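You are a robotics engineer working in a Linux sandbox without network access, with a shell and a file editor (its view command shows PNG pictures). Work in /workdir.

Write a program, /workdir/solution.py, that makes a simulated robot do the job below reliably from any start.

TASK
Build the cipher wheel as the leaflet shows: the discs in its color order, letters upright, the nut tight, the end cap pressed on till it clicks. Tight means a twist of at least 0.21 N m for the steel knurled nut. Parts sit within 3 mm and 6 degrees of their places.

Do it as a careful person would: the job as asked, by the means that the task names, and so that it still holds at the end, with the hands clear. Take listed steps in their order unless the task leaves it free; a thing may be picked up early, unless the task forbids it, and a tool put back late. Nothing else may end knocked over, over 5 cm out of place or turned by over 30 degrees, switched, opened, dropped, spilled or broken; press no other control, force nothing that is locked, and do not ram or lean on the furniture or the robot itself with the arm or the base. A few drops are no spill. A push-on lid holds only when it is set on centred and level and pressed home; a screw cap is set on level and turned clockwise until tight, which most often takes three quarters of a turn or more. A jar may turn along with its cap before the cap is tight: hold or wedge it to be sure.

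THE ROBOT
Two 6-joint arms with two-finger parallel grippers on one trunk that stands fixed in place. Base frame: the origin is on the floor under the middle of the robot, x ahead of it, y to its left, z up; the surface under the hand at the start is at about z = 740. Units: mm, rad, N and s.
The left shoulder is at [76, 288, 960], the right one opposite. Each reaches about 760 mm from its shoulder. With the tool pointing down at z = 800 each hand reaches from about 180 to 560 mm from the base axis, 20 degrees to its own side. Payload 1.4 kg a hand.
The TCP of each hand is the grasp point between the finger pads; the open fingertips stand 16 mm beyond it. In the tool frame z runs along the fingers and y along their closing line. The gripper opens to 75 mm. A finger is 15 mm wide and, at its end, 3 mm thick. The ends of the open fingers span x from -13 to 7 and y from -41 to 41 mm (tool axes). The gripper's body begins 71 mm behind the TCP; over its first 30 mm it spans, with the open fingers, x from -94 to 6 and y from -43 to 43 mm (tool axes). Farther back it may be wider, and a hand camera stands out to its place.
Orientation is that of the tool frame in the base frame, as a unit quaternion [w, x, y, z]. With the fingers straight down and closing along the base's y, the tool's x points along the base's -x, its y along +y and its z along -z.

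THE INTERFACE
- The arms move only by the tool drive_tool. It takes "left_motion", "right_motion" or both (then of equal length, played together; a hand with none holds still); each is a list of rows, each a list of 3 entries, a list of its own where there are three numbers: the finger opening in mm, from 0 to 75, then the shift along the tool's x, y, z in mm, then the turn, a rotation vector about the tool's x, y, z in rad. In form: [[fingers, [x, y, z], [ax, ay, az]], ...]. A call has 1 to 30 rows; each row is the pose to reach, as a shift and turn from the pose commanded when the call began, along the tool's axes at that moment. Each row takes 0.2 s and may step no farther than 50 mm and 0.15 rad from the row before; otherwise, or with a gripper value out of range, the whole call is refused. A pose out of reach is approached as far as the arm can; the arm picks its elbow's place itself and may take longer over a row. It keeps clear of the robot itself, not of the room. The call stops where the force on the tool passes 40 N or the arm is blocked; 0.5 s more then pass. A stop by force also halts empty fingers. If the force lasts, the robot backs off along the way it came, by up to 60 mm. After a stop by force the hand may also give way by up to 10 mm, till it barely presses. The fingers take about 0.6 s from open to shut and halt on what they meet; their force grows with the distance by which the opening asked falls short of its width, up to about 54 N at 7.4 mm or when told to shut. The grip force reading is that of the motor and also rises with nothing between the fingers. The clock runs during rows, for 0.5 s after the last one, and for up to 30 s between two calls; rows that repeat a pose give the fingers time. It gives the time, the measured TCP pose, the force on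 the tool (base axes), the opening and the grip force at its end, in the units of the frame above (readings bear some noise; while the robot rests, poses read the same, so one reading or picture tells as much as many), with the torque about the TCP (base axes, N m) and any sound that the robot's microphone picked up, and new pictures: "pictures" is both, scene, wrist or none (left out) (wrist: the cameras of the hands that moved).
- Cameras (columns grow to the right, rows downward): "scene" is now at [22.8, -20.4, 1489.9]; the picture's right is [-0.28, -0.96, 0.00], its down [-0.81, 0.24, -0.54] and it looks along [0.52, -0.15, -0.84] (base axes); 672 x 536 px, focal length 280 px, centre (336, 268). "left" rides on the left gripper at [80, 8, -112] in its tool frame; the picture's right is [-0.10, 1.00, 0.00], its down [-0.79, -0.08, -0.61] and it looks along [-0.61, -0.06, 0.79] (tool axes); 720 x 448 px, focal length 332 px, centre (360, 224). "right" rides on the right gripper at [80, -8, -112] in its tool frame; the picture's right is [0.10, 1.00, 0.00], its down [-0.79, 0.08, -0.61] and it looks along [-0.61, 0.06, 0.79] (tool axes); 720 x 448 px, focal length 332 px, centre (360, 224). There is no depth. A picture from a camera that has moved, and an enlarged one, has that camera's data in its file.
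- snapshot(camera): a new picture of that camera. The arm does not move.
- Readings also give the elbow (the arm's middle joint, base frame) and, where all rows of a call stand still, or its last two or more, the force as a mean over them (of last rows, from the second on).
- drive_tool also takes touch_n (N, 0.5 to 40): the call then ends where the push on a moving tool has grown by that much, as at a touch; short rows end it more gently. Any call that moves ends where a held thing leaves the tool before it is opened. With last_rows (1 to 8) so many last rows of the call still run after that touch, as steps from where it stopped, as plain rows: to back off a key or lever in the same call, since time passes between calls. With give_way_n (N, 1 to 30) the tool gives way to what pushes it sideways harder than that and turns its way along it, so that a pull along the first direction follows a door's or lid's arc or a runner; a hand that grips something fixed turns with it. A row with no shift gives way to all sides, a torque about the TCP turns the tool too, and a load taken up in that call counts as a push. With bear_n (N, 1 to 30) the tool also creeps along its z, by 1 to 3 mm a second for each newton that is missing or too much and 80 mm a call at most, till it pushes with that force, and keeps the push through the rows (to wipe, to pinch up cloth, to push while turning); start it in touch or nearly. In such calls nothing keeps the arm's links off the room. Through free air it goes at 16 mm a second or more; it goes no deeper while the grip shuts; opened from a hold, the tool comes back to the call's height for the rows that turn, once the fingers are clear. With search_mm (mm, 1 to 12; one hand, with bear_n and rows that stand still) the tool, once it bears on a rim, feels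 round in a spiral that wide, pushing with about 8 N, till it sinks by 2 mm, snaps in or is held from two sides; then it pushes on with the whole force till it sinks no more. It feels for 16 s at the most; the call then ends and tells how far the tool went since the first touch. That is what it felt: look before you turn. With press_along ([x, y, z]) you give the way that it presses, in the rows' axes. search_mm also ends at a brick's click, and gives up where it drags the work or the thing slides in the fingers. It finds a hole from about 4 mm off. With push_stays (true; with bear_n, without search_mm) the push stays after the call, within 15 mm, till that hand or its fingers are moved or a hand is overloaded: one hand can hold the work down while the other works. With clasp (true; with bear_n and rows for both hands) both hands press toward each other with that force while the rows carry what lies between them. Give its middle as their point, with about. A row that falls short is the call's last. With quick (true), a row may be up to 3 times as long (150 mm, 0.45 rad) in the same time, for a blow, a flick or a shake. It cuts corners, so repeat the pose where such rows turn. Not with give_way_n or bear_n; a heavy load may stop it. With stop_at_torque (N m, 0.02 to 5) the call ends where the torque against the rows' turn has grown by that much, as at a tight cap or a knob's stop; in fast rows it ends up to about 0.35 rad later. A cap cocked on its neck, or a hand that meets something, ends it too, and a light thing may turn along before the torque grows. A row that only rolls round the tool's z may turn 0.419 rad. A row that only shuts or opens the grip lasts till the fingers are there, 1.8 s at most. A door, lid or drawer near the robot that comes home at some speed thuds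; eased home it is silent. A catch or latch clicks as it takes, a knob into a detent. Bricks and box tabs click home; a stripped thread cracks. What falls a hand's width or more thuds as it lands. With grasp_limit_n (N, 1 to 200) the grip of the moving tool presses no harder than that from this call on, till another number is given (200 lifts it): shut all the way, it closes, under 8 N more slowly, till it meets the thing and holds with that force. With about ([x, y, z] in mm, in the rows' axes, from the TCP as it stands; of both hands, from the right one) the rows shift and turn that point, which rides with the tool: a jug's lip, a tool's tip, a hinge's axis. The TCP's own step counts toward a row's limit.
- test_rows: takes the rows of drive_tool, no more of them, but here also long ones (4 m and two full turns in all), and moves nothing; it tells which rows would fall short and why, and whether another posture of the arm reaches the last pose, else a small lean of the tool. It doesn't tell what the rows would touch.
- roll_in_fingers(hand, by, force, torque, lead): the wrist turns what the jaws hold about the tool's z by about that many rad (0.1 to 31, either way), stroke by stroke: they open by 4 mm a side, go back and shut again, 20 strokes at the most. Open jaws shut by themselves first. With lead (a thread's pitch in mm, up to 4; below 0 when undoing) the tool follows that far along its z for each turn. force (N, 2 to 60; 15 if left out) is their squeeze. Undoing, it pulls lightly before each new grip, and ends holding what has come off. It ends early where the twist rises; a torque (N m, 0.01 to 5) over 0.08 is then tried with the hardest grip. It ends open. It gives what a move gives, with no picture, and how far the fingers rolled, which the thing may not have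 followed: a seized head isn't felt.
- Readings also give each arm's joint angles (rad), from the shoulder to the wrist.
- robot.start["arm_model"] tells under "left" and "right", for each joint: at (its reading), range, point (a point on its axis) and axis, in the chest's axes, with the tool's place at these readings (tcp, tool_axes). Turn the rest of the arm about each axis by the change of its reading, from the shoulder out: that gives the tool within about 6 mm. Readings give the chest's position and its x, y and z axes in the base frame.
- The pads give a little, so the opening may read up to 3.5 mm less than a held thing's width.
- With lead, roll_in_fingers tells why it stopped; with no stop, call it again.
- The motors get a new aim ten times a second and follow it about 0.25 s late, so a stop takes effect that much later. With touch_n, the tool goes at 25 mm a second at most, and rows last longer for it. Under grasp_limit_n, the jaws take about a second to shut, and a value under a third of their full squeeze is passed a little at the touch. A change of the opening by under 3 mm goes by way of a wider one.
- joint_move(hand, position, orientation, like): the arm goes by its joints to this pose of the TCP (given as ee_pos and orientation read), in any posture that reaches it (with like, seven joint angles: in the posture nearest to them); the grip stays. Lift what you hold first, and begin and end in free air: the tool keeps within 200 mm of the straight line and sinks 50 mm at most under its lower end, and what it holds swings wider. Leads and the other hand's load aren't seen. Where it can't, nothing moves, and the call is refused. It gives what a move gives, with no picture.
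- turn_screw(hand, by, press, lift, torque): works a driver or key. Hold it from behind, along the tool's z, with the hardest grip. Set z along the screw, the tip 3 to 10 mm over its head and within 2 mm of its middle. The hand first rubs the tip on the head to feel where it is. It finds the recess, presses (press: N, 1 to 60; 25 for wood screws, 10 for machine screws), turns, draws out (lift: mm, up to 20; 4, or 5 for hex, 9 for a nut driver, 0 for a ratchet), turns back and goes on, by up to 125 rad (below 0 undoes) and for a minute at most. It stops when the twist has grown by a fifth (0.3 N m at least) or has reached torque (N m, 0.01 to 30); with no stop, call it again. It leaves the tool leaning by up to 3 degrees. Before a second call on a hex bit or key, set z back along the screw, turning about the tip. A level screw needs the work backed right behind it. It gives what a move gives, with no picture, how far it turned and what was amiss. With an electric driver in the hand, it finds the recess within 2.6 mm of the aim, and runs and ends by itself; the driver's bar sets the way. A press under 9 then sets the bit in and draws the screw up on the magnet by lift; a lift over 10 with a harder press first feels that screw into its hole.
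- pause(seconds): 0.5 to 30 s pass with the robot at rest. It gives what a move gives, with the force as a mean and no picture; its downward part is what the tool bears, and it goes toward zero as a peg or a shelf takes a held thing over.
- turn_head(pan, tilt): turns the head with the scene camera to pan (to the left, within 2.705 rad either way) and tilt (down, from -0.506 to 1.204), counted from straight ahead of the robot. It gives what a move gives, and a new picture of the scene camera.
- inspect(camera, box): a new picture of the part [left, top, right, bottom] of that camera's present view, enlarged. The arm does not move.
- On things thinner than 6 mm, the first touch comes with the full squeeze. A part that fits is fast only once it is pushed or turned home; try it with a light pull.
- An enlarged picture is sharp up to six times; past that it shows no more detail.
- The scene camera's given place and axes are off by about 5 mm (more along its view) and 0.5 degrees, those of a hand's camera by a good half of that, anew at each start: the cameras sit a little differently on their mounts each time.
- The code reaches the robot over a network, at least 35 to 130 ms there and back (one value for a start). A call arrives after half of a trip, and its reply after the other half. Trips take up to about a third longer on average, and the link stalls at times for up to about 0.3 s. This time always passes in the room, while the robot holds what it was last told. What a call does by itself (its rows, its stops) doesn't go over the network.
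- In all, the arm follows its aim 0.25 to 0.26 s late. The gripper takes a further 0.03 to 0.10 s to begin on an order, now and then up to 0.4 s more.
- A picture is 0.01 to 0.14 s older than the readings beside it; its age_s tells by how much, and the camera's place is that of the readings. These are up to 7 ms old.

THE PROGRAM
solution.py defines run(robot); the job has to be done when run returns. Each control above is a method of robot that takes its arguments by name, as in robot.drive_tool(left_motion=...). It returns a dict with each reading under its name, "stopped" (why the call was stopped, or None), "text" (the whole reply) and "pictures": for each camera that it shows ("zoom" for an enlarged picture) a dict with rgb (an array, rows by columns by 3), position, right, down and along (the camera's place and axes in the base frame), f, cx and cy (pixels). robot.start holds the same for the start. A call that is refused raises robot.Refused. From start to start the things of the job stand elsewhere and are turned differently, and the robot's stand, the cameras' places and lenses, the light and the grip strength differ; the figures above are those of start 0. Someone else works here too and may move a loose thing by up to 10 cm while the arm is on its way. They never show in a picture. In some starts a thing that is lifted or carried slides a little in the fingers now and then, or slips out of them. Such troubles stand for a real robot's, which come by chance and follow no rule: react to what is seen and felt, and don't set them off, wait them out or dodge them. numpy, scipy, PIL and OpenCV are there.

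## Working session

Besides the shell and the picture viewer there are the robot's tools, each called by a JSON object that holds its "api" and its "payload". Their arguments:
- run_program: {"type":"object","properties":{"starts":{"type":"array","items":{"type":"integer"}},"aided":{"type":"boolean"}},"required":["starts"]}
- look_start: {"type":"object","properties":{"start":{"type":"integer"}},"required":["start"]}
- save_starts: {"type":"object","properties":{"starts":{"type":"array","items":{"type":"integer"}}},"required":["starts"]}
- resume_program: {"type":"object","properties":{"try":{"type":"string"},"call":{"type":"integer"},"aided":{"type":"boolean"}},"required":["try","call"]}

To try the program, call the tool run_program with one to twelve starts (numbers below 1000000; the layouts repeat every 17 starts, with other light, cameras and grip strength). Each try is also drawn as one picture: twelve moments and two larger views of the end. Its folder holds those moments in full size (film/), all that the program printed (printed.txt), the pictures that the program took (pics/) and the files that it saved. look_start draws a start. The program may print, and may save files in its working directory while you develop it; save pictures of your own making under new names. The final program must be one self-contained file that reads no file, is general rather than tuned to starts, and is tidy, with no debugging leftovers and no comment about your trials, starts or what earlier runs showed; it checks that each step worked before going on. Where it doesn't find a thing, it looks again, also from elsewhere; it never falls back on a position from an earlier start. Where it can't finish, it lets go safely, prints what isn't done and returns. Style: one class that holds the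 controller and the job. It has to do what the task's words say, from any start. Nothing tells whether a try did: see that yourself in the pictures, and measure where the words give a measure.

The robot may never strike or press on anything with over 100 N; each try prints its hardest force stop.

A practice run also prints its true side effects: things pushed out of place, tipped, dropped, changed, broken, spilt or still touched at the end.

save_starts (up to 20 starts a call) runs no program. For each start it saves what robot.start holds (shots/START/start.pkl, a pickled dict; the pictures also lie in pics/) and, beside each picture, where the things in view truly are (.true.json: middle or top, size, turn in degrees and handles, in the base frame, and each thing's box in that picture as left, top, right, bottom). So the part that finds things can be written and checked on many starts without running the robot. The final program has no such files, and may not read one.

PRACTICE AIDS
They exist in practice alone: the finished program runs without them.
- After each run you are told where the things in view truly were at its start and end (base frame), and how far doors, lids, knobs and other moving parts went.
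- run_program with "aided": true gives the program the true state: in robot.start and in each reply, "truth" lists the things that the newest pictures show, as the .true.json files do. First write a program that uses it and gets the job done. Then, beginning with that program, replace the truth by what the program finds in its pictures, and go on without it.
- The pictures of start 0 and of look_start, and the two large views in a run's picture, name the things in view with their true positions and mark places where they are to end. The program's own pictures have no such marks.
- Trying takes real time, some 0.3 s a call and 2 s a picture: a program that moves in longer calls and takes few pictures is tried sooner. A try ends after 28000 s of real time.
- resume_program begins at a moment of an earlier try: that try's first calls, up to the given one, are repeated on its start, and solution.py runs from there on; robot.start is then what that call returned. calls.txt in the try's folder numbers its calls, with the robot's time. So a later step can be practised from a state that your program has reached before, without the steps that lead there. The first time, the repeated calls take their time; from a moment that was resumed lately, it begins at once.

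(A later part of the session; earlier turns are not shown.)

```bash
cd /workdir && cat src/a_head.py; cat src/z_dev.py | head -150
```

```text
"""Builds the cipher wheel with two arms: discs, posts, bridge, nut and end cap on the foot.

The head camera finds the parts. A hand camera then measures each part before it is grasped, and
again, together with the foot, before it is set on. Lengths are in mm, angles in rad. A tool pose
is the vector (x, y, z, yaw, tilt, side); a part's origin is the middle of its underside.
"""
import math
from collections import namedtuple
from functools import partial
from itertools import product
from types import SimpleNamespace

import cv2
import numpy as np
from scipy import ndimage
from scipy.spatial import ConvexHull, cKDTree
from scipy.spatial.transform import Rotation

DEGREE = math.pi / 180
UP = np.array([0.0, 0.0, 1.0])
TABLE = 740.0
SIDE = {"left": 1, "right": -1}

# The leaflet's order of the discs, from the foot up.
DISC_ORDER = ("blue", "yellow", "red", "white", "purple", "orange", "teal")

# Hue, hue tolerance, saturation range and brightness range of the surfaces.
COLOURS = {
    "blue": (216, 18, 0.40, 1.0, 0.10, 1.0),
    "yellow": (50, 11, 0.40, 1.0, 0.25, 1.0),
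    "red": (3, 8, 0.42, 1.0, 0.20, 1.0),
    "white": (0, 180, 0.0, 0.25, 0.35, 1.0),
    "purple": (272, 25, 0.28, 1.0, 0.12, 1.0),
    "orange": (27, 8, 0.68, 1.0, 0.20, 1.0),
    "teal": (177, 16, 0.40, 1.0, 0.20, 1.0),
    "steel": (0, 180, 0.0, 0.27, 0.10, 1.0),
    "maple": (47, 14, 0.15, 0.56, 0.30, 1.0),
    "green": (128, 48, 0.12, 0.60, 0.06, 0.60),
    "brass": (36, 20, 0.70, 1.0, 0.10, 1.0),
    "gold": (41, 11, 0.45, 1.0, 0.15, 1.0),
    "grey": (0, 180, 0.0, 0.32, 0.12, 0.75),
}

# An upright cylinder (size: radius) or box (size: half length, half width), centred at x on the
# part's long axis. Holes in its top are (x, radius); bevel rounds its (lower, upper) rim; bands are
# the colours of its side, from the bottom up.
Solid = namedtuple("Solid", "low high size colour x holes bevel bands", defaults=(0.0, (), (0.0, 0.0), ()))

PLATE_TOP, AXLE_TOP, DISC_HEIGHT, TENON, POST_SPAN, HOLDER_SPAN = 16.6, 140.5, 12.0, 9.6, 40.0, 24.0
PLATE = Solid(0, PLATE_TOP, (60, 40), "green", holes=((-POST_SPAN, 4), (POST_SPAN, 4)))
HOLDER = Solid(0, 16, (45, 17), "grey", holes=((-HOLDER_SPAN, 4), (HOLDER_SPAN, 4)))
DISC = Solid(0, DISC_HEIGHT, (24,), None, holes=((0, 4.3),), bevel=(1.0, 1.0))
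BRIDGE = Solid(0, 10, (52, 12), "maple", holes=((-POST_SPAN, 4.3), (0, 4.3), (POST_SPAN, 4.3)))
NUT = Solid(3.4, 14, (14.4,), "steel", holes=((0, 4.4),))
CAP = Solid(0, 20, (7.7,), "white", bevel=(0.0, 6.8))
POST = (Solid(TENON, 95.6, (6.8,), "brass"), Solid(0, TENON, (3.9,), None, bevel=(3.0, 0.0)),
        Solid(95.6, 106.3, (3.9,), "gold", bevel=(0.0, 3.0)))
# What shows of a post that stands in a hole.
SET_POST = (POST[0], POST[2]._replace(colour=None))
POST_MIDDLE = 52.6 * UP
# The leaflet stands like a tent: its printed leaf, how that leans, and how far the prop reaches behind the ridge.
LEAF, LEAF_SLOPE, LEAF_PROP = Solid(-1, 0, (153, 210), "white"), 60 * DEGREE, 42.0

# Heights above the foot's underside.
POST_SEAT, BRIDGE_SEAT, THREAD_BOTTOM, NUT_SEAT, THREAD_TOP, CAP_SEAT = 7.0, 103.4, 110.4, 113.4, 120.5, 131.0
# The axle would meet the palm if a disc were carried lower; from here it slides down.
DISC_RELEASE = 66.0
# The nut is let go just above the thread: in a firm grip, it would jolt the foot as it takes.
NUT_RELEASE = THREAD_TOP + 6
# A part arrives this far above where it goes in.
HOVER = 18.0
# A part that leans more than the first is grasped across its slope; past the second, it is on its side.
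ASLANT, TOPPLED = 0.2, 1.0
# The tool's greatest tilt while a post in the fingers stands on the table.
STEEPEST = 62 * DEGREE
NUT_LEAD = 1.25
# In N m: the twist that counts as tight, and what the wrist's friction adds to its reading.
NUT_TWIST, WRIST_FRICTION = 0.21, 0.07

# Points of the tool: the middle of the pads near their ends, the ends' corners, and corners of the open hand.
PAD = np.array([-2.0, 0.0, 10.0])
FINGERTIPS = np.array([[6.0, 0.0, 16.0], [-8.0, 0.0, 16.0]])
HAND = np.array([(x, sign * y, z) for sign in (-1, 1) for x, y, z in (
    (7, 42, 16), (-13, 42, 16), (7, 50, -14), (-28, 50, -14), (7, 62, -28), (-60, 64, -28), (-94, 64, -66),
    (112, 32, -98), (112, 32, -140))], float)
# The hand camera's place, and the angle between the fingers and its line of sight to their ends.
CAMERA, CAMERA_SLANT = np.array([80.0, 0.0, -112.0]), 32 * DEGREE
# The front and the top of the robot's stand.
STAND_FRONT, STAND_TOP = 166.0, 856.0


# ================================================================ development logging
import pickle, time, traceback, copy, os
np.set_printoptions(precision=1, suppress=True, linewidth=200)
DEV = SimpleNamespace(n=0, t=0.0, truth=[], b=None, pics={}, cpu=time.process_time())
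def log(*a):
    with open('log.txt', 'a') as f: print('%3d %5.1f' % (DEV.n, DEV.t), *a, file=f)
def dump(name, obj):
    with open(name, 'ab') as f: pickle.dump(obj, f)
class Proxy:
    def __init__(s, robot): s.r = robot; s.start = robot.start; s.Refused = robot.Refused; s.keep('start', {}, robot.start)
    def keep(s, name, kw, r):
        DEV.t = r.get('t', DEV.t)
        if r.get('truth'): DEV.truth = r['truth']
        dump('log.pkl', (DEV.n, name, {k: v for k, v in r.items() if k != 'pictures'}, kw))
        if name == 'drive_tool':
            h = 'left' if 'left_motion' in kw else 'right'
            extra = [l for l in r['text'].split('\n') if not l.startswith(('t:', 'left_', 'right_', 'chest', 'head pan', 'stops so far', 'stopped', 'truth')) and 'joints allow' not in l]
            st = r['stopped']
            if st and 'changed by as much' in st: st = 'TOUCH ' + st[11:17]
            opts = {k: v for k, v in kw.items() if k in ('touch_n', 'search_mm', 'stop_at_torque')}
            log('     drive', h[0], len(kw[h + '_motion']), opts or '', np.array(r[h + '_ee_pos']), 'gap', r[h + '_finger_gap'], 'F', r[h + '_force'], 'M', r[h + '_moment'], st or '', [e[:200] for e in extra] or '')
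    def __getattr__(s, name):
        def call(**kw):
            r = getattr(s.r, name)(**kw); DEV.n += 1; s.keep(name, kw, r); return r
        return call
def pack(view):
    key = hash(view.rgb[::16, ::16].tobytes())
    if key not in DEV.pics:
        DEV.pics[key] = 'v%03d_%d.png' % (DEV.n, len(DEV.pics)); os.makedirs('views', exist_ok=True)
        cv2.imwrite('views/' + DEV.pics[key], np.uint8(view.rgb[..., ::-1] * 255 + .5), [cv2.IMWRITE_PNG_COMPRESSION, 1])
    return dict(file=DEV.pics[key], origin=view.origin.copy(), axes=view.axes.copy(), focal=view.focal, centre=view.centre, clear=np.packbits(view.clear), screens=[[plain(list(a)), b] for a, b in view.screens])
def plain(x):
    if isinstance(x, Solid): return ('Solid', tuple(x))
    if isinstance(x, (list, tuple)): return [plain(v) for v in x]
    return copy.deepcopy(x)
def spy(name, describe):
    inner = globals()[name]
    def outer(view, *a, **k):
        a += tuple(k.values()); t = time.process_time(); r = inner(view, *a)
        if name == 'showing' and a[0] is POST or name == 'locate' and a[0][0] is CAP and a[3] == 8: return r
        dump('views.pkl', (DEV.n, name, pack(view), [plain(v) for v in a if not isinstance(v, np.ndarray) or v.size < 50], plain(r), DEV.truth))
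        log('   ', name, describe(r, *a), '%.1fs' % (time.process_time() - t))
        return r
    globals()[name] = outer
def deg(v): return np.degrees(v)
for nm in ('locate_foot',): spy(nm, lambda r, s, g, *a: 'm %.2f e %.2f q %.2f d %s yaw %.1f lean %s' % (r.match, r.edges, r.quality, r.origin - g.origin, deg(wrapped(yaw_of(r) - yaw_of(g))), deg(r.axes[:2, 2])))
spy('locate_fallen_post', lambda r, g, *a: 'm %.2f from %s to %s axis %s true %s' % (r.match, to_world(g, POST_MIDDLE), to_world(r, POST_MIDDLE), r.axes[:, 2] * 100, truth_of('brass post')))
spy('locate', lambda r, s, g, *a: '%s m %.2f q %.2f d %s yaw %.1f lean %s' % (s[0].colour, r.match, r.quality, r.origin - g.origin, deg(wrapped(yaw_of(r) - yaw_of(g))), deg(r.axes[:2, 2])))
spy('fit_held', lambda r, t, s, g, d: '%s m %.2f q %.2f d %s rot %s' % ('SLID' if r.slid else '', r.match, r.quality, (r.origin - g.origin) @ t.axes, deg(Rotation.from_matrix(r.axes @ g.axes.T).as_rotvec() @ t.axes)))
spy('fit_held_post', lambda r, t, s, g, d: '%s q %.2f d %s rot %s' % ('SLID' if r.slid else '', r.quality, (r.origin - g.origin) @ t.axes, deg(Rotation.from_matrix(r.axes @ g.axes.T).as_rotvec() @ t.axes)))
spy('fit_fingertips', lambda r, t, g: 'q %.2f %s' % (r.quality, to_local(t, r.origin)))
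spy('showing', lambda r, *a: '%.2f' % r)
spy('search_table', lambda r, s, *a: s[0].colour + ' ' + ' '.join('%.2f@%d,%d' % (p.match, *p.origin[:2]) for p in sorted(r, key=lambda p: -p.match)[:2]))
def true_of(name, near):
    key = {'nut': 'knurled', 'first post': 'brass post', 'second post': 'brass post'}.get(name, name.replace(' disc', ' cipher'))
    c = [t for t in DEV.truth if key in t['name']]
    return min(c, key=lambda t: np.linalg.norm(np.subtract(t['centre'], near))) if c else None
def trace(name, after=None):
    inner = getattr(CipherWheelBuilder, name)
    def outer(self, *a, **k):
        names = [getattr(v, 'name') for v in a if hasattr(v, 'name')]
        if not after: log('==' if name in ('add', 'tighten', 'get_ready', 'survey', 'relay', 'back_off') else ' -', name, *names)
        try: r = inner(self, *a, **k)
        except RuntimeError as e:
            if not getattr(e, 'told', 0): log('!!', name, e); e.told = 1
            raise
        if after: after(self, r, *a, **k)
        return r
    setattr(CipherWheelBuilder, name, outer)
def after_sight(self, r, arm, thing, *a, **k):
    if arm.held and thing is self.foot:
        est = self.held_place(arm).origin - self.seat_of(arm.held, 0).origin
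        h, f = true_of(arm.held.name, self.held_place(arm).origin + 50 * UP), true_of('foot', 0)
        if h and f:
            y = f['yaw'] * DEGREE; y = yaw_of(self.foot.place) + wrapped(y - yaw_of(self.foot.place), math.pi)
            tr = np.subtract(h['centre'], f['centre']) - arm.held.x * np.array([math.cos(y), math.sin(y), 0]); tr[2] = h['foot_top_z'][0] - TABLE
            mid = to_world(self.held_place(arm), max(s.high for s in arm.held.solids) / 2 * UP) - self.seat_of(arm.held, 0).origin; mid[2] = est[2]
            log('    OVER est', est, 'true', tr, 'tilt', h['tilt'], 'ERR', mid - tr)
        else: log('    OVER est', est)
def after_plan(self, r, *a):
    log('    plan', r and '%s cost %.1f tilt %.0f take yaw %.0f' % (r.arm.name, r.cost, deg(r.take[4]), deg(r.take[3])))
for name in ('add', 'tighten', 'get_ready', 'survey', 'relay', 'back_off', 'calibrate', 'grasp', 'put_down', 'line_up', 'lower_in', 'release', 'twist_tight', 'press_cap', 'confirm_seated', 'look_at', 'peek'): trace(name)
trace('plan_putting', lambda s, r, *a: log('    put yaw', r and (round(deg(r.yaw)), round(float(r.cost), 1)))); trace('sight', after_sight); trace('plan_transfer', after_plan)
trace('sighting_error', lambda s, r, *a: log('    depth error', r))
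trace('plan_site', lambda s, r: log('    site', r[0].origin, 'from', s.foot.place.origin, [t.name for t in r[1]]))
trace('plan_strokes', lambda s, r: log('    strokes', r.arm.name, deg([r.tilt, r.first, r.last])))
trace('measure_errors', lambda s, r, arm: log('    lean', deg(Rotation.from_matrix(r[0]).as_rotvec()), 'shift', r[1]))
def run(robot):
    try:
        b = CipherWheelBuilder(Proxy(robot))
        if BUILT:
            b.built = [*b.discs, *b.posts, b.bridge, b.nut][:BUILT]
            for p in b.posts:
                if p in b.built: p.slot = None
            b.update_models()
            inner = b.add; b.add = lambda part: None if part in b.built else inner(part)
            b.plan_site = lambda: (b.foot.place, [])
        HOOK(b)
        b.build()
    except Exception:
        log(traceback.format_exc()); print(traceback.format_exc()[-600:])
    log('END cpu %.0f' % (time.process_time() - DEV.cpu))
def truth_of(key): return [(t['centre'], t['tilt'], t['yaw']) for t in DEV.truth if key in t['name']]
spy('find_swung_post', lambda r, t, g: 'len %.0f edges %.2f alpha %.1f' % (np.linalg.norm(r.origin - to_world(t, PAD)), r.edges, deg(math.atan2(*(-r.axes[:, 2] @ t.axes)[[0, 2]]))))
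for name in ('right_post', 'swivel', 'lay_down', 'has_landed_well', 'require', 'fetch'): trace(name)
for name in ('swivel', 'right_post'): trace(name, lambda s, r, arm: log('    hangs at', deg(s.upright_tilt(arm)), 'tool tilt', deg(s.pose(arm)[4]), truth_of('brass post')))
def drop_test(b, drops):
    """Opens the fingers on purpose for two rows: name -> list of (move since the grasp, share of its rows)."""
    inner, count = b.drive, {}
    def drive(arm, rows, *a, **k):
        for other in b.arms:
            if not other.held: count[other.name] = 0
        todo = arm.held and drops.get(arm.held.name)
        if todo:
            if count[arm.name] == todo[0][0]:
                at = min(int(todo.pop(0)[1] * len(rows)), len(rows) - 1)
                rows = list(rows) + [rows[-1]] * 3
                rows[at:at + 2] = [(arm.held.width + 12, *r[1:]) for r in rows[at:at + 2]]
                log('EXP drop', arm.held.name, at, len(rows))
            count[arm.name] += 1
        return inner(arm, rows, *a, **k)
    b.drive = drive
def HOOK(b):
    start = int(os.getcwd().split('start')[-1])
    if start in DROPS: drop_test(b, DROPS[start])
    if 3000 <= start < 4000:
        b.discs = []; b.update_models()
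        inner = b.add; b.add = lambda part: inner(part) if part in b.posts else None
        b.tighten = lambda: None
    if 4000 <= start < 5000:
        drop_test(b, {'end cap': [(1, [.25, .4, .55, .7][start % 4])]})
        b.discs = []; b.update_models()
        inner = b.add; b.add = lambda part: inner(part) if part is b.cap else None
        b.tighten = lambda: None
spy('locate_fallen_cap', lambda r, g, *a: 'm %.2f at %s lean %.0f dir %.0f true %s' % (r.match, to_world(r, 10 * UP), deg(lean_of(r)), deg(yaw_of(sloping(r))), truth_of('end cap')))
trace('release', lambda s, r, arm, *a: log('    cap', truth_of('end cap'), 'upright at %.0f tool %.0f' % (deg(s.upright_tilt(arm)), deg(s.pose(arm)[4]))) if s.cap.adrift else None)
DROPS = {3000: {'first post': [(1, .3)], 'second post': [(0, .7)]},
         3001: {'first post': [(1, .5)], 'second post': [(1, .2)]},
         3003: {'first post': [(1, .1)], 'second post': [(1, .4)]},
         3004: {'first post': [(1, .7)]},
         3005: {'second post': [(1, .4)]},
         3006: {'first post': [(1, .4)]},
         3007: {'first post': [(1, .8)]},
         3008: {'second post': [(1, .6)]},
         3009: {'first post': [(1, .3)]},
         3010: {'second post': [(1, .2)]}}
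```

```bash
cd /workdir && grep -n "==\|site\|!!\|put_down\|release" runs/039_start4005/log.txt | cut -c1-200 | head -40; echo; awk '/ - put_down/{c++} c>=1' runs/039_start4005/log.txt | grep -v search_table | cut -c1-220 | head -70
```

```text
1:  0   0.0 == survey
26:  7  12.1 == get_ready
40: 10  29.6 == survey
67: 14  36.6     site [420. -20. 740.] from [485.8  -6.2 740. ] ['bridge']
68: 14  36.6 == relay bridge
82: 20  51.8  - put_down right
88: 22  56.4  - release right
101: 29  67.7  - put_down right
105: 31  71.6  - release right
109: 33  74.6 == add end cap
129: 40  94.3 !! peek the end cap has slipped out of the fingers
130: 40  94.3 == back_off
133: 42  96.5 == survey
155: 46 101.5 == add end cap
267: 84 158.4  - release left

 20  51.8  - put_down right
 20  51.8     put yaw (13, 838.2)
 20  51.8     put yaw (29, 291.5)
 20  51.8     put yaw (34, 0.3)
 21  54.0      drive r 6  [ 337.1 -115.5  787.4] gap 23.4 F [-0.6, 0.7, -0.4] M [-0.02, -0.01, 0.02]  
 22  56.4      drive r 9 {'touch_n': 4} [ 337.6 -115.   757.1] gap 23.4 F [0.2, 0.3, 1.2] M [-0.04, -0.02, -0.01] TOUCH row 9  
 22  56.4  - release right
 23  57.4      drive r 1  [ 337.6 -115.   757.1] gap 39.3 F [1.0, -0.1, -0.2] M [-0.02, 0.0, -0.01]  
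 24  58.8      drive r 4  [ 337.3 -116.5  798.5] gap 39.3 F [0.6, -0.1, -0.2] M [0.0, -0.03, -0.01]  
 24  58.8     locate maple m 0.81 q 0.88 d [ 0.  -1.2  0.2] yaw -0.3 lean [0.3 0.6] 0.1s
 24  58.8     plan right cost 2.0 tilt 20 take yaw 40
 25  61.3      drive r 7  [480.7 -13.  866.1] gap 50.2 F [0.9, -0.1, 0.4] M [-0.01, 0.02, 0.01]  
 25  61.3     locate_foot m 0.62 e 0.69 q 0.81 d [-0.2  2.3 -2.5] yaw 0.1 lean [ 0.2 -0.1] 0.8s
 25  61.3  - grasp right foot
 26  62.9      drive r 1  [482.4 -10.3 861. ] gap 50.2 F [2.0, 1.0, -0.3] M [-0.04, -0.01, 0.02]  
 27  64.5      drive r 5 {'touch_n': 4} [482.   -9.4 840.1] gap 50.2 F [-0.6, -0.1, 0.9] M [-0.04, -0.01, 0.01]  
 27  64.5     locate green m 0.62 q 0.79 d [ 0.1  0.1 -0.6] yaw 0.1 lean [-0.3 -0. ] 0.1s
 28  66.1      drive r 2  [480.5 -11.2 837.7] gap 7.8 F [-1.3, -0.7, 0.8] M [0.1, 0.05, -0.04]  
 29  67.7      drive r 5  [472.9 -17.  868.6] gap 7.8 F [-0.1, 0.6, -12.6] M [-0.02, -0.03, -0.04]  
 29  67.7  - put_down right
 29  67.7     put yaw (40, 1.0)
 30  69.3      drive r 3  [411.1 -31.1 867.1] gap 7.8 F [1.7, 1.4, -13.6] M [-0.05, 0.03, 0.03]  
 31  71.6      drive r 9 {'touch_n': 10} [416.2 -25.8 840.8] gap 7.8 F [0.4, 0.7, -2.8] M [-0.03, -0.01, -0.04] TOUCH row 9  
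 31  71.6  - release right
 32  73.0      drive r 1  [416.1 -25.8 840.8] gap 23.5 F [1.2, -0.7, -0.5] M [0.0, -0.02, -0.01]  
 33  74.6      drive r 5  [415.6 -25.6 902.5] gap 23.5 F [0.2, 0.3, -0.5] M [-0.04, 0.0, 0.02]  
 33  74.6     locate_foot m 0.68 e 0.71 q 0.84 d [-5.7 -4.2  4.5] yaw 1.6 lean [3.4 2.1] 0.6s
 33  74.6 == add end cap
 33  74.6  - require foot
 33  74.6  - has_landed_well end cap
 33  74.6  - fetch end cap
 33  74.6  - require end cap
 33  74.6     plan left cost 1.8 tilt 15 take yaw -10
 34  79.9      drive r 18  [ 158.  -438.8  947.5] gap 23.5 F [-1.4, 1.9, -1.5] M [0.0, -0.01, -0.02]  
 35  83.4      drive l 13  [359.4 248.5 809.1] gap 40.1 F [-1.1, -0.2, 0.2] M [-0.04, 0.02, 0.02]  
 35  83.4     locate white m 0.77 q 0.78 d [0.4 2.8 1.1] yaw 0.0 lean [-0.  -0.1] 0.1s
 35  83.4  - grasp left end cap
 36  84.5      drive l 2  [360.9 251.8 787.4] gap 40.1 F [-0.8, 0.4, 1.1] M [0.0, 0.04, -0.01]  
 37  86.8      drive l 8 {'touch_n': 4} [361.6 251.  758.1] gap 40.1 F [0.1, -0.3, 1.8] M [0.05, 0.03, 0.01] TOUCH row 8  
 37  86.8     locate white m 0.44 q 0.63 d [ 0.1 -2.   0. ] yaw -0.0 lean [ 0.  -0.1] 0.1s
 38  88.3      drive l 2  [359.8 248.5 762.9] gap 14.9 F [-0.4, 0.1, 0.5] M [0.0, 0.0, 0.0]  
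 39  89.7      drive l 4  [358.9 248.1 790.7] gap 14.9 F [0.7, -0.5, -1.2] M [0.02, 0.02, 0.03]  
 39  89.7     fit_held  m 0.30 q 0.63 d [-0.5  0.1  0.2] rot [-0.  -0.2  0. ] 0.1s
 39  89.7     put yaw (-41, 0.8)
 39  89.7  - peek left end cap
 39  89.7 EXP drop end cap 6 18
 40  94.3      drive l 18  [419.9 -16.8 923.1] gap 0.1 F [1.2, -1.1, 0.7] M [0.02, 0.0, 0.0]  ['heard: thud']
 40  94.3 !! peek the end cap has slipped out of the fingers
 40  94.3 == back_off
 41  95.3      drive l 1  [419.8 -16.9 923.6] gap 8.2 F [-0.9, 0.5, 0.3] M [0.0, 0.0, -0.01]  
 42  96.5      drive l 3  [420.2 -16.7 949.3] gap 8.2 F [-2.3, 1.6, -1.4] M [-0.02, 0.0, -0.02]  
 42  96.5 == survey
 43 100.4      drive l 15  [155.9 440.8 949.5] gap 8.2 F [-0.6, -1.1, -0.8] M [-0.01, 0.04, 0.01]  
 46 101.5 == add end cap
 46 101.5  - require foot
 46 101.5  - has_landed_well end cap
 46 101.5  - fetch end cap
 46 101.5  - require end cap
 46 101.5     plan left cost 6.8 tilt 0 take yaw -59
 47 109.1      drive l 18  [406.4 147.6 823.9] gap 39.7 F [0.2, -0.6, -0.3] M [0.02, 0.0, -0.02]  
 48 110.1      drive l 2  [407.  150.  808.2] gap 39.7 F [0.7, 0.5, 1.1] M [0.03, 0.0, -0.01]  
 48 110.1     locate_fallen_cap m 0.85 at [407.5 158.9 753.6] lean 0 dir -174 true [([408.0, 155.0, 750.0], 0, 159.0)] 0.7s
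 48 110.1  - grasp left end cap
 49 111.9      drive l 2  [404.5 156.2 788.8] gap 39.7 F [-0.1, -0.8, 0.6] M [0.03, 0.02, 0.02]  
 50 114.4      drive l 8 {'touch_n': 4} [404.3 156.4 755.9] gap 39.7 F [-0.6, -1.1, 0.6] M [0.02, -0.05, -0.01] TOUCH row 8  
 50 114.4     locate white m 0.81 q 0.80 d [ 0.3 -2.7  0.1] yaw 0.0 lean [-0.1 -0.1] 0.1s
 51 115.7      drive l 2  [404.6 154.4 761.2] gap 14.6 F [0.6, -0.5, 0.5] M [0.01, 0.04, -0.06]  
 52 117.1      drive l 4  [404.1 154.4 787.8] gap 14.6 F [0.5, -1.1, -1.2] M [0.0, -0.04, 0.02]  
 52 117.1     fit_held  m 0.69 q 0.65 d [-1.8  0.3 -0.4] rot [ 0.1 -0.1 -0. ] 0.1s
 52 117.1     put yaw (68, 3.1)
```

```bash
cd /workdir && grep "==\|!!\|grasp\|fallen_cap\|EXP" runs/039_start4003/log.txt | cut -c1-170 | head -60
```

```text
  0   0.0 == survey
  6  11.2 == get_ready
  9  28.3 == survey
 13  35.1 == relay bridge
 15  44.9  - grasp right bridge
 24  62.7  - grasp right foot
 32  77.3 == add end cap
 34  86.6  - grasp left end cap
 38  93.0 EXP drop end cap 7 13
 39  97.2 !! peek the end cap has slipped out of the fingers
 39  97.2 == back_off
 41  99.6 == survey
 45 104.8 == add end cap
 46 111.7     locate_fallen_cap m 0.50 at [514.1  72.2 749.4] lean 90 dir -151 true [([199.0, 263.0, 8.0], 90, -132.0)] 0.7s
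 46 111.7     locate_fallen_cap m 0.50 at [511.9  67.4 750.7] lean 90 dir 130 true [([199.0, 263.0, 8.0], 90, -132.0)] 0.6s
 47 115.6     locate_fallen_cap m 0.44 at [526.2  67.8 748.5] lean 90 dir 169 true [([199.0, 263.0, 8.0], 90, -132.0)] 0.7s
 48 119.3     locate_fallen_cap m 0.35 at [530.2  73.7 748.6] lean 90 dir 110 true [([199.0, 263.0, 8.0], 90, -132.0)] 0.7s
 49 123.7     locate_fallen_cap m 0.39 at [527.   57.2 742.2] lean 90 dir 146 true [([199.0, 263.0, 8.0], 90, -132.0)] 0.7s
 50 127.1     locate_fallen_cap m 0.43 at [523.9  56.8 748.4] lean 90 dir -171 true [([199.0, 263.0, 8.0], 90, -132.0)] 0.8s
 50 127.1 !! fetch the end cap does not stay in its place
 50 127.1 == back_off
 52 130.3 == survey
 56 135.8 == add end cap
 57 143.1     locate_fallen_cap m 0.44 at [522.8  66.6 749.5] lean 90 dir 148 true [([199.0, 263.0, 8.0], 90, -132.0)] 0.8s
 58 147.4     locate_fallen_cap m 0.50 at [541.5  65.1 741.1] lean 90 dir 93 true [([199.0, 263.0, 8.0], 90, -132.0)] 0.7s
 59 151.4     locate_fallen_cap m 0.47 at [523.9  48.5 746. ] lean 90 dir 30 true [([199.0, 263.0, 8.0], 90, -132.0)] 0.8s
 60 157.4     locate_fallen_cap m 0.29 at [517.4  62.8 749.3] lean 90 dir 71 true [([199.0, 263.0, 8.0], 90, -132.0)] 0.8s
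 60 157.4     locate_fallen_cap m 0.23 at [566.4  85.8 748.1] lean 90 dir -30 true [([199.0, 263.0, 8.0], 90, -132.0)] 0.6s
 60 157.4     locate_fallen_cap m 0.35 at [508.   58.4 752.5] lean 90 dir -70 true [([199.0, 263.0, 8.0], 90, -132.0)] 0.6s
 60 157.4 !! fetch the end cap does not stay in its place
 60 157.4 == back_off
 62 161.6 == survey
 67 170.8 == add end cap
 69 179.9     locate_fallen_cap m 0.35 at [517.1  58.5 748.3] lean 90 dir -169 true [([199.0, 263.0, 8.0], 90, -132.0)] 0.7s
 73 193.0     locate_fallen_cap m 0.36 at [512.8  72.7 751.4] lean 90 dir -111 true [] 0.8s
 77 207.6     locate_fallen_cap m 0.16 at [522.2  64.  748.6] lean 90 dir 169 true [] 0.6s
 77 207.6     locate_fallen_cap m 0.19 at [518.7 143.1 750.1] lean 90 dir -30 true [] 0.5s
 77 207.6     locate_fallen_cap m 0.15 at [502.2 140.1 749.3] lean 90 dir -69 true [] 0.5s
 77 207.6 !! sight the end cap is not where it was seen
 77 207.6 == back_off
 79 211.3 == survey
 84 219.5 == add end cap
 85 226.8     locate_fallen_cap m 0.63 at [536.2 319.4 761.7] lean 90 dir -171 true [] 0.8s
 86 233.1     locate_fallen_cap m 0.46 at [551.9 311.8 751.3] lean 90 dir 91 true [] 0.7s
 88 241.2     locate_fallen_cap m 0.56 at [537.3 304.8 739.4] lean 90 dir 176 true [] 0.7s
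 89 247.3     locate_fallen_cap m 0.32 at [552.4 310.2 758. ] lean 90 dir 110 true [] 0.8s
 89 247.3     locate_fallen_cap m 0.52 at [574.7 311.2 750.1] lean 90 dir -91 true [] 0.5s
 89 247.3     locate_fallen_cap m 0.25 at [494.4 391.9 754.5] lean 90 dir 151 true [] 0.5s
 89 247.3 !! fetch the end cap does not stay in its place
 89 247.3 == back_off
 91 251.5 == survey
 95 256.6 == add end cap
 96 263.1     locate_fallen_cap m 0.67 at [535.3 314.2 753.8] lean 90 dir -174 true [] 0.7s
 97 269.0     locate_fallen_cap m 0.53 at [560.  313.5 745.1] lean 90 dir -92 true [] 0.6s
 98 274.9     locate_fallen_cap m 0.29 at [553.8 311.  747.7] lean 90 dir -87 true [] 0.7s
 98 274.9     locate_fallen_cap m 0.66 at [534.8 315.2 750.2] lean 90 dir -170 true [] 0.6s
 98 274.9     locate_fallen_cap m 0.52 at [479.3 401.6 743.4] lean 90 dir 22 true [] 0.5s
 99 281.6     locate_fallen_cap m 0.49 at [532.3 312.4 757.3] lean 90 dir 91 true [] 0.7s
 99 281.6 !! fetch the end cap does not stay in its place
 99 281.6 == back_off
```

```bash
cd /workdir && cat tools/around.py; ls runs/039_start4005/views | head -30; python3 tools/around.py 039_start4005 380 -80 750 70 24 48 6 p1
```

```text
"""around.py RUN x y z half first last [step]: crops of the hand pictures around a point (half size in mm)."""
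import sys, glob, json, cv2, numpy as np
d=sys.argv[1]; p=np.array(list(map(float,sys.argv[2:5]))); half=float(sys.argv[5]); a,b=int(sys.argv[6]),int(sys.argv[7])
ims=[]
for f in sorted(glob.glob(f'/workdir/runs/{d}/pics/*.png')):
    n=int(f.split('/')[-1][:3])
    if not a<=n<=b: continue
    j=json.load(open(f[:-3]+'json')); j=j.get('camera',j) if isinstance(j.get('camera'),dict) else j
    if 'position' not in j: continue
    q=p-j['position']; z=q@j['along']
    if z<30: continue
    u,v=j['cx']+j['f']*(q@j['right'])/z, j['cy']+j['f']*(q@j['down'])/z; r=j['f']*half/z
    im=cv2.imread(f)
    if not(0<u<im.shape[1] and 0<v<im.shape[0]): continue
    s=150/r; sg=-1 if 'left' in f[-10:] or 'right' in f[-10:] else 1
    c=cv2.warpAffine(im,np.array([[sg*s,0,150-sg*s*u],[0,sg*s,150-sg*s*v]]),(300,300),flags=cv2.INTER_CUBIC)
    cv2.putText(c,str(n),(5,20),0,.7,(0,255,255),2); ims.append(c)
k=int(sys.argv[8]) if len(sys.argv)>8 else 12
ims=[ims[int(i)] for i in np.linspace(0,len(ims)-1,min(k,len(ims)))]
while len(ims)%6: ims.append(ims[0]*0)
cv2.imwrite('/workdir/view/'+(sys.argv[9] if len(sys.argv)>9 else 'p1')+'.png',np.vstack([np.hstack(ims[i:i+6]) for i in range(0,len(ims),6)]))
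v007_0.png
v007_1.png
v008_2.png
v010_3.png
v014_4.png
v014_5.png
v016_6.png
v018_7.png
v020_8.png
v024_9.png
v025_10.png
v027_11.png
v033_12.png
v035_13.png
v037_14.png
v039_15.png
v046_16.png
v046_17.png
v048_18.png
v050_19.png
v052_20.png
v054_21.png
v055_22.png
v056_23.png
v059_24.png
v061_25.png
v062_26.png
v063_27.png
v066_28.png
v068_29.png
```

View /workdir/view/p1.png

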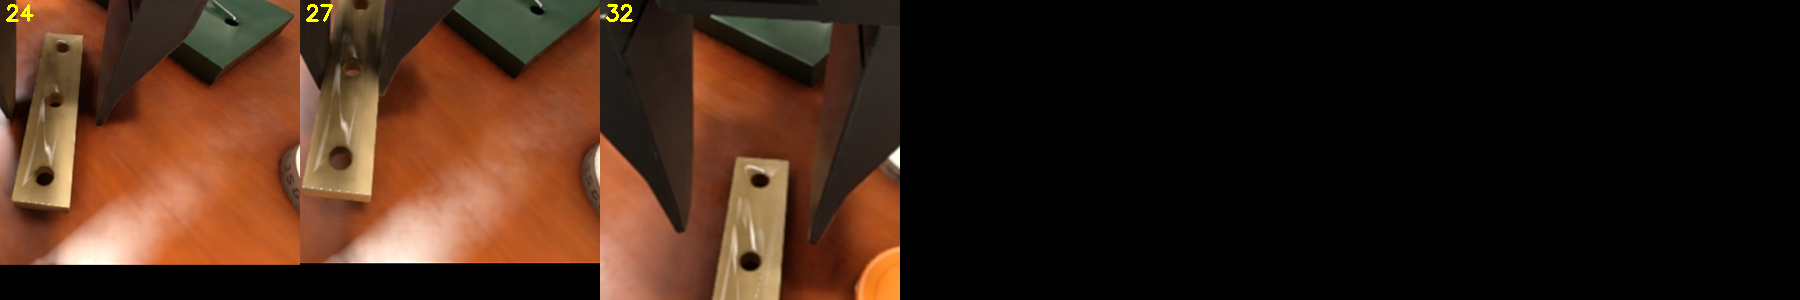

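```bash
cd /workdir && python3 tools/around.py 039_start4005 385 -75 750 50 33 200 12 p1
```

```text
(no output)
```

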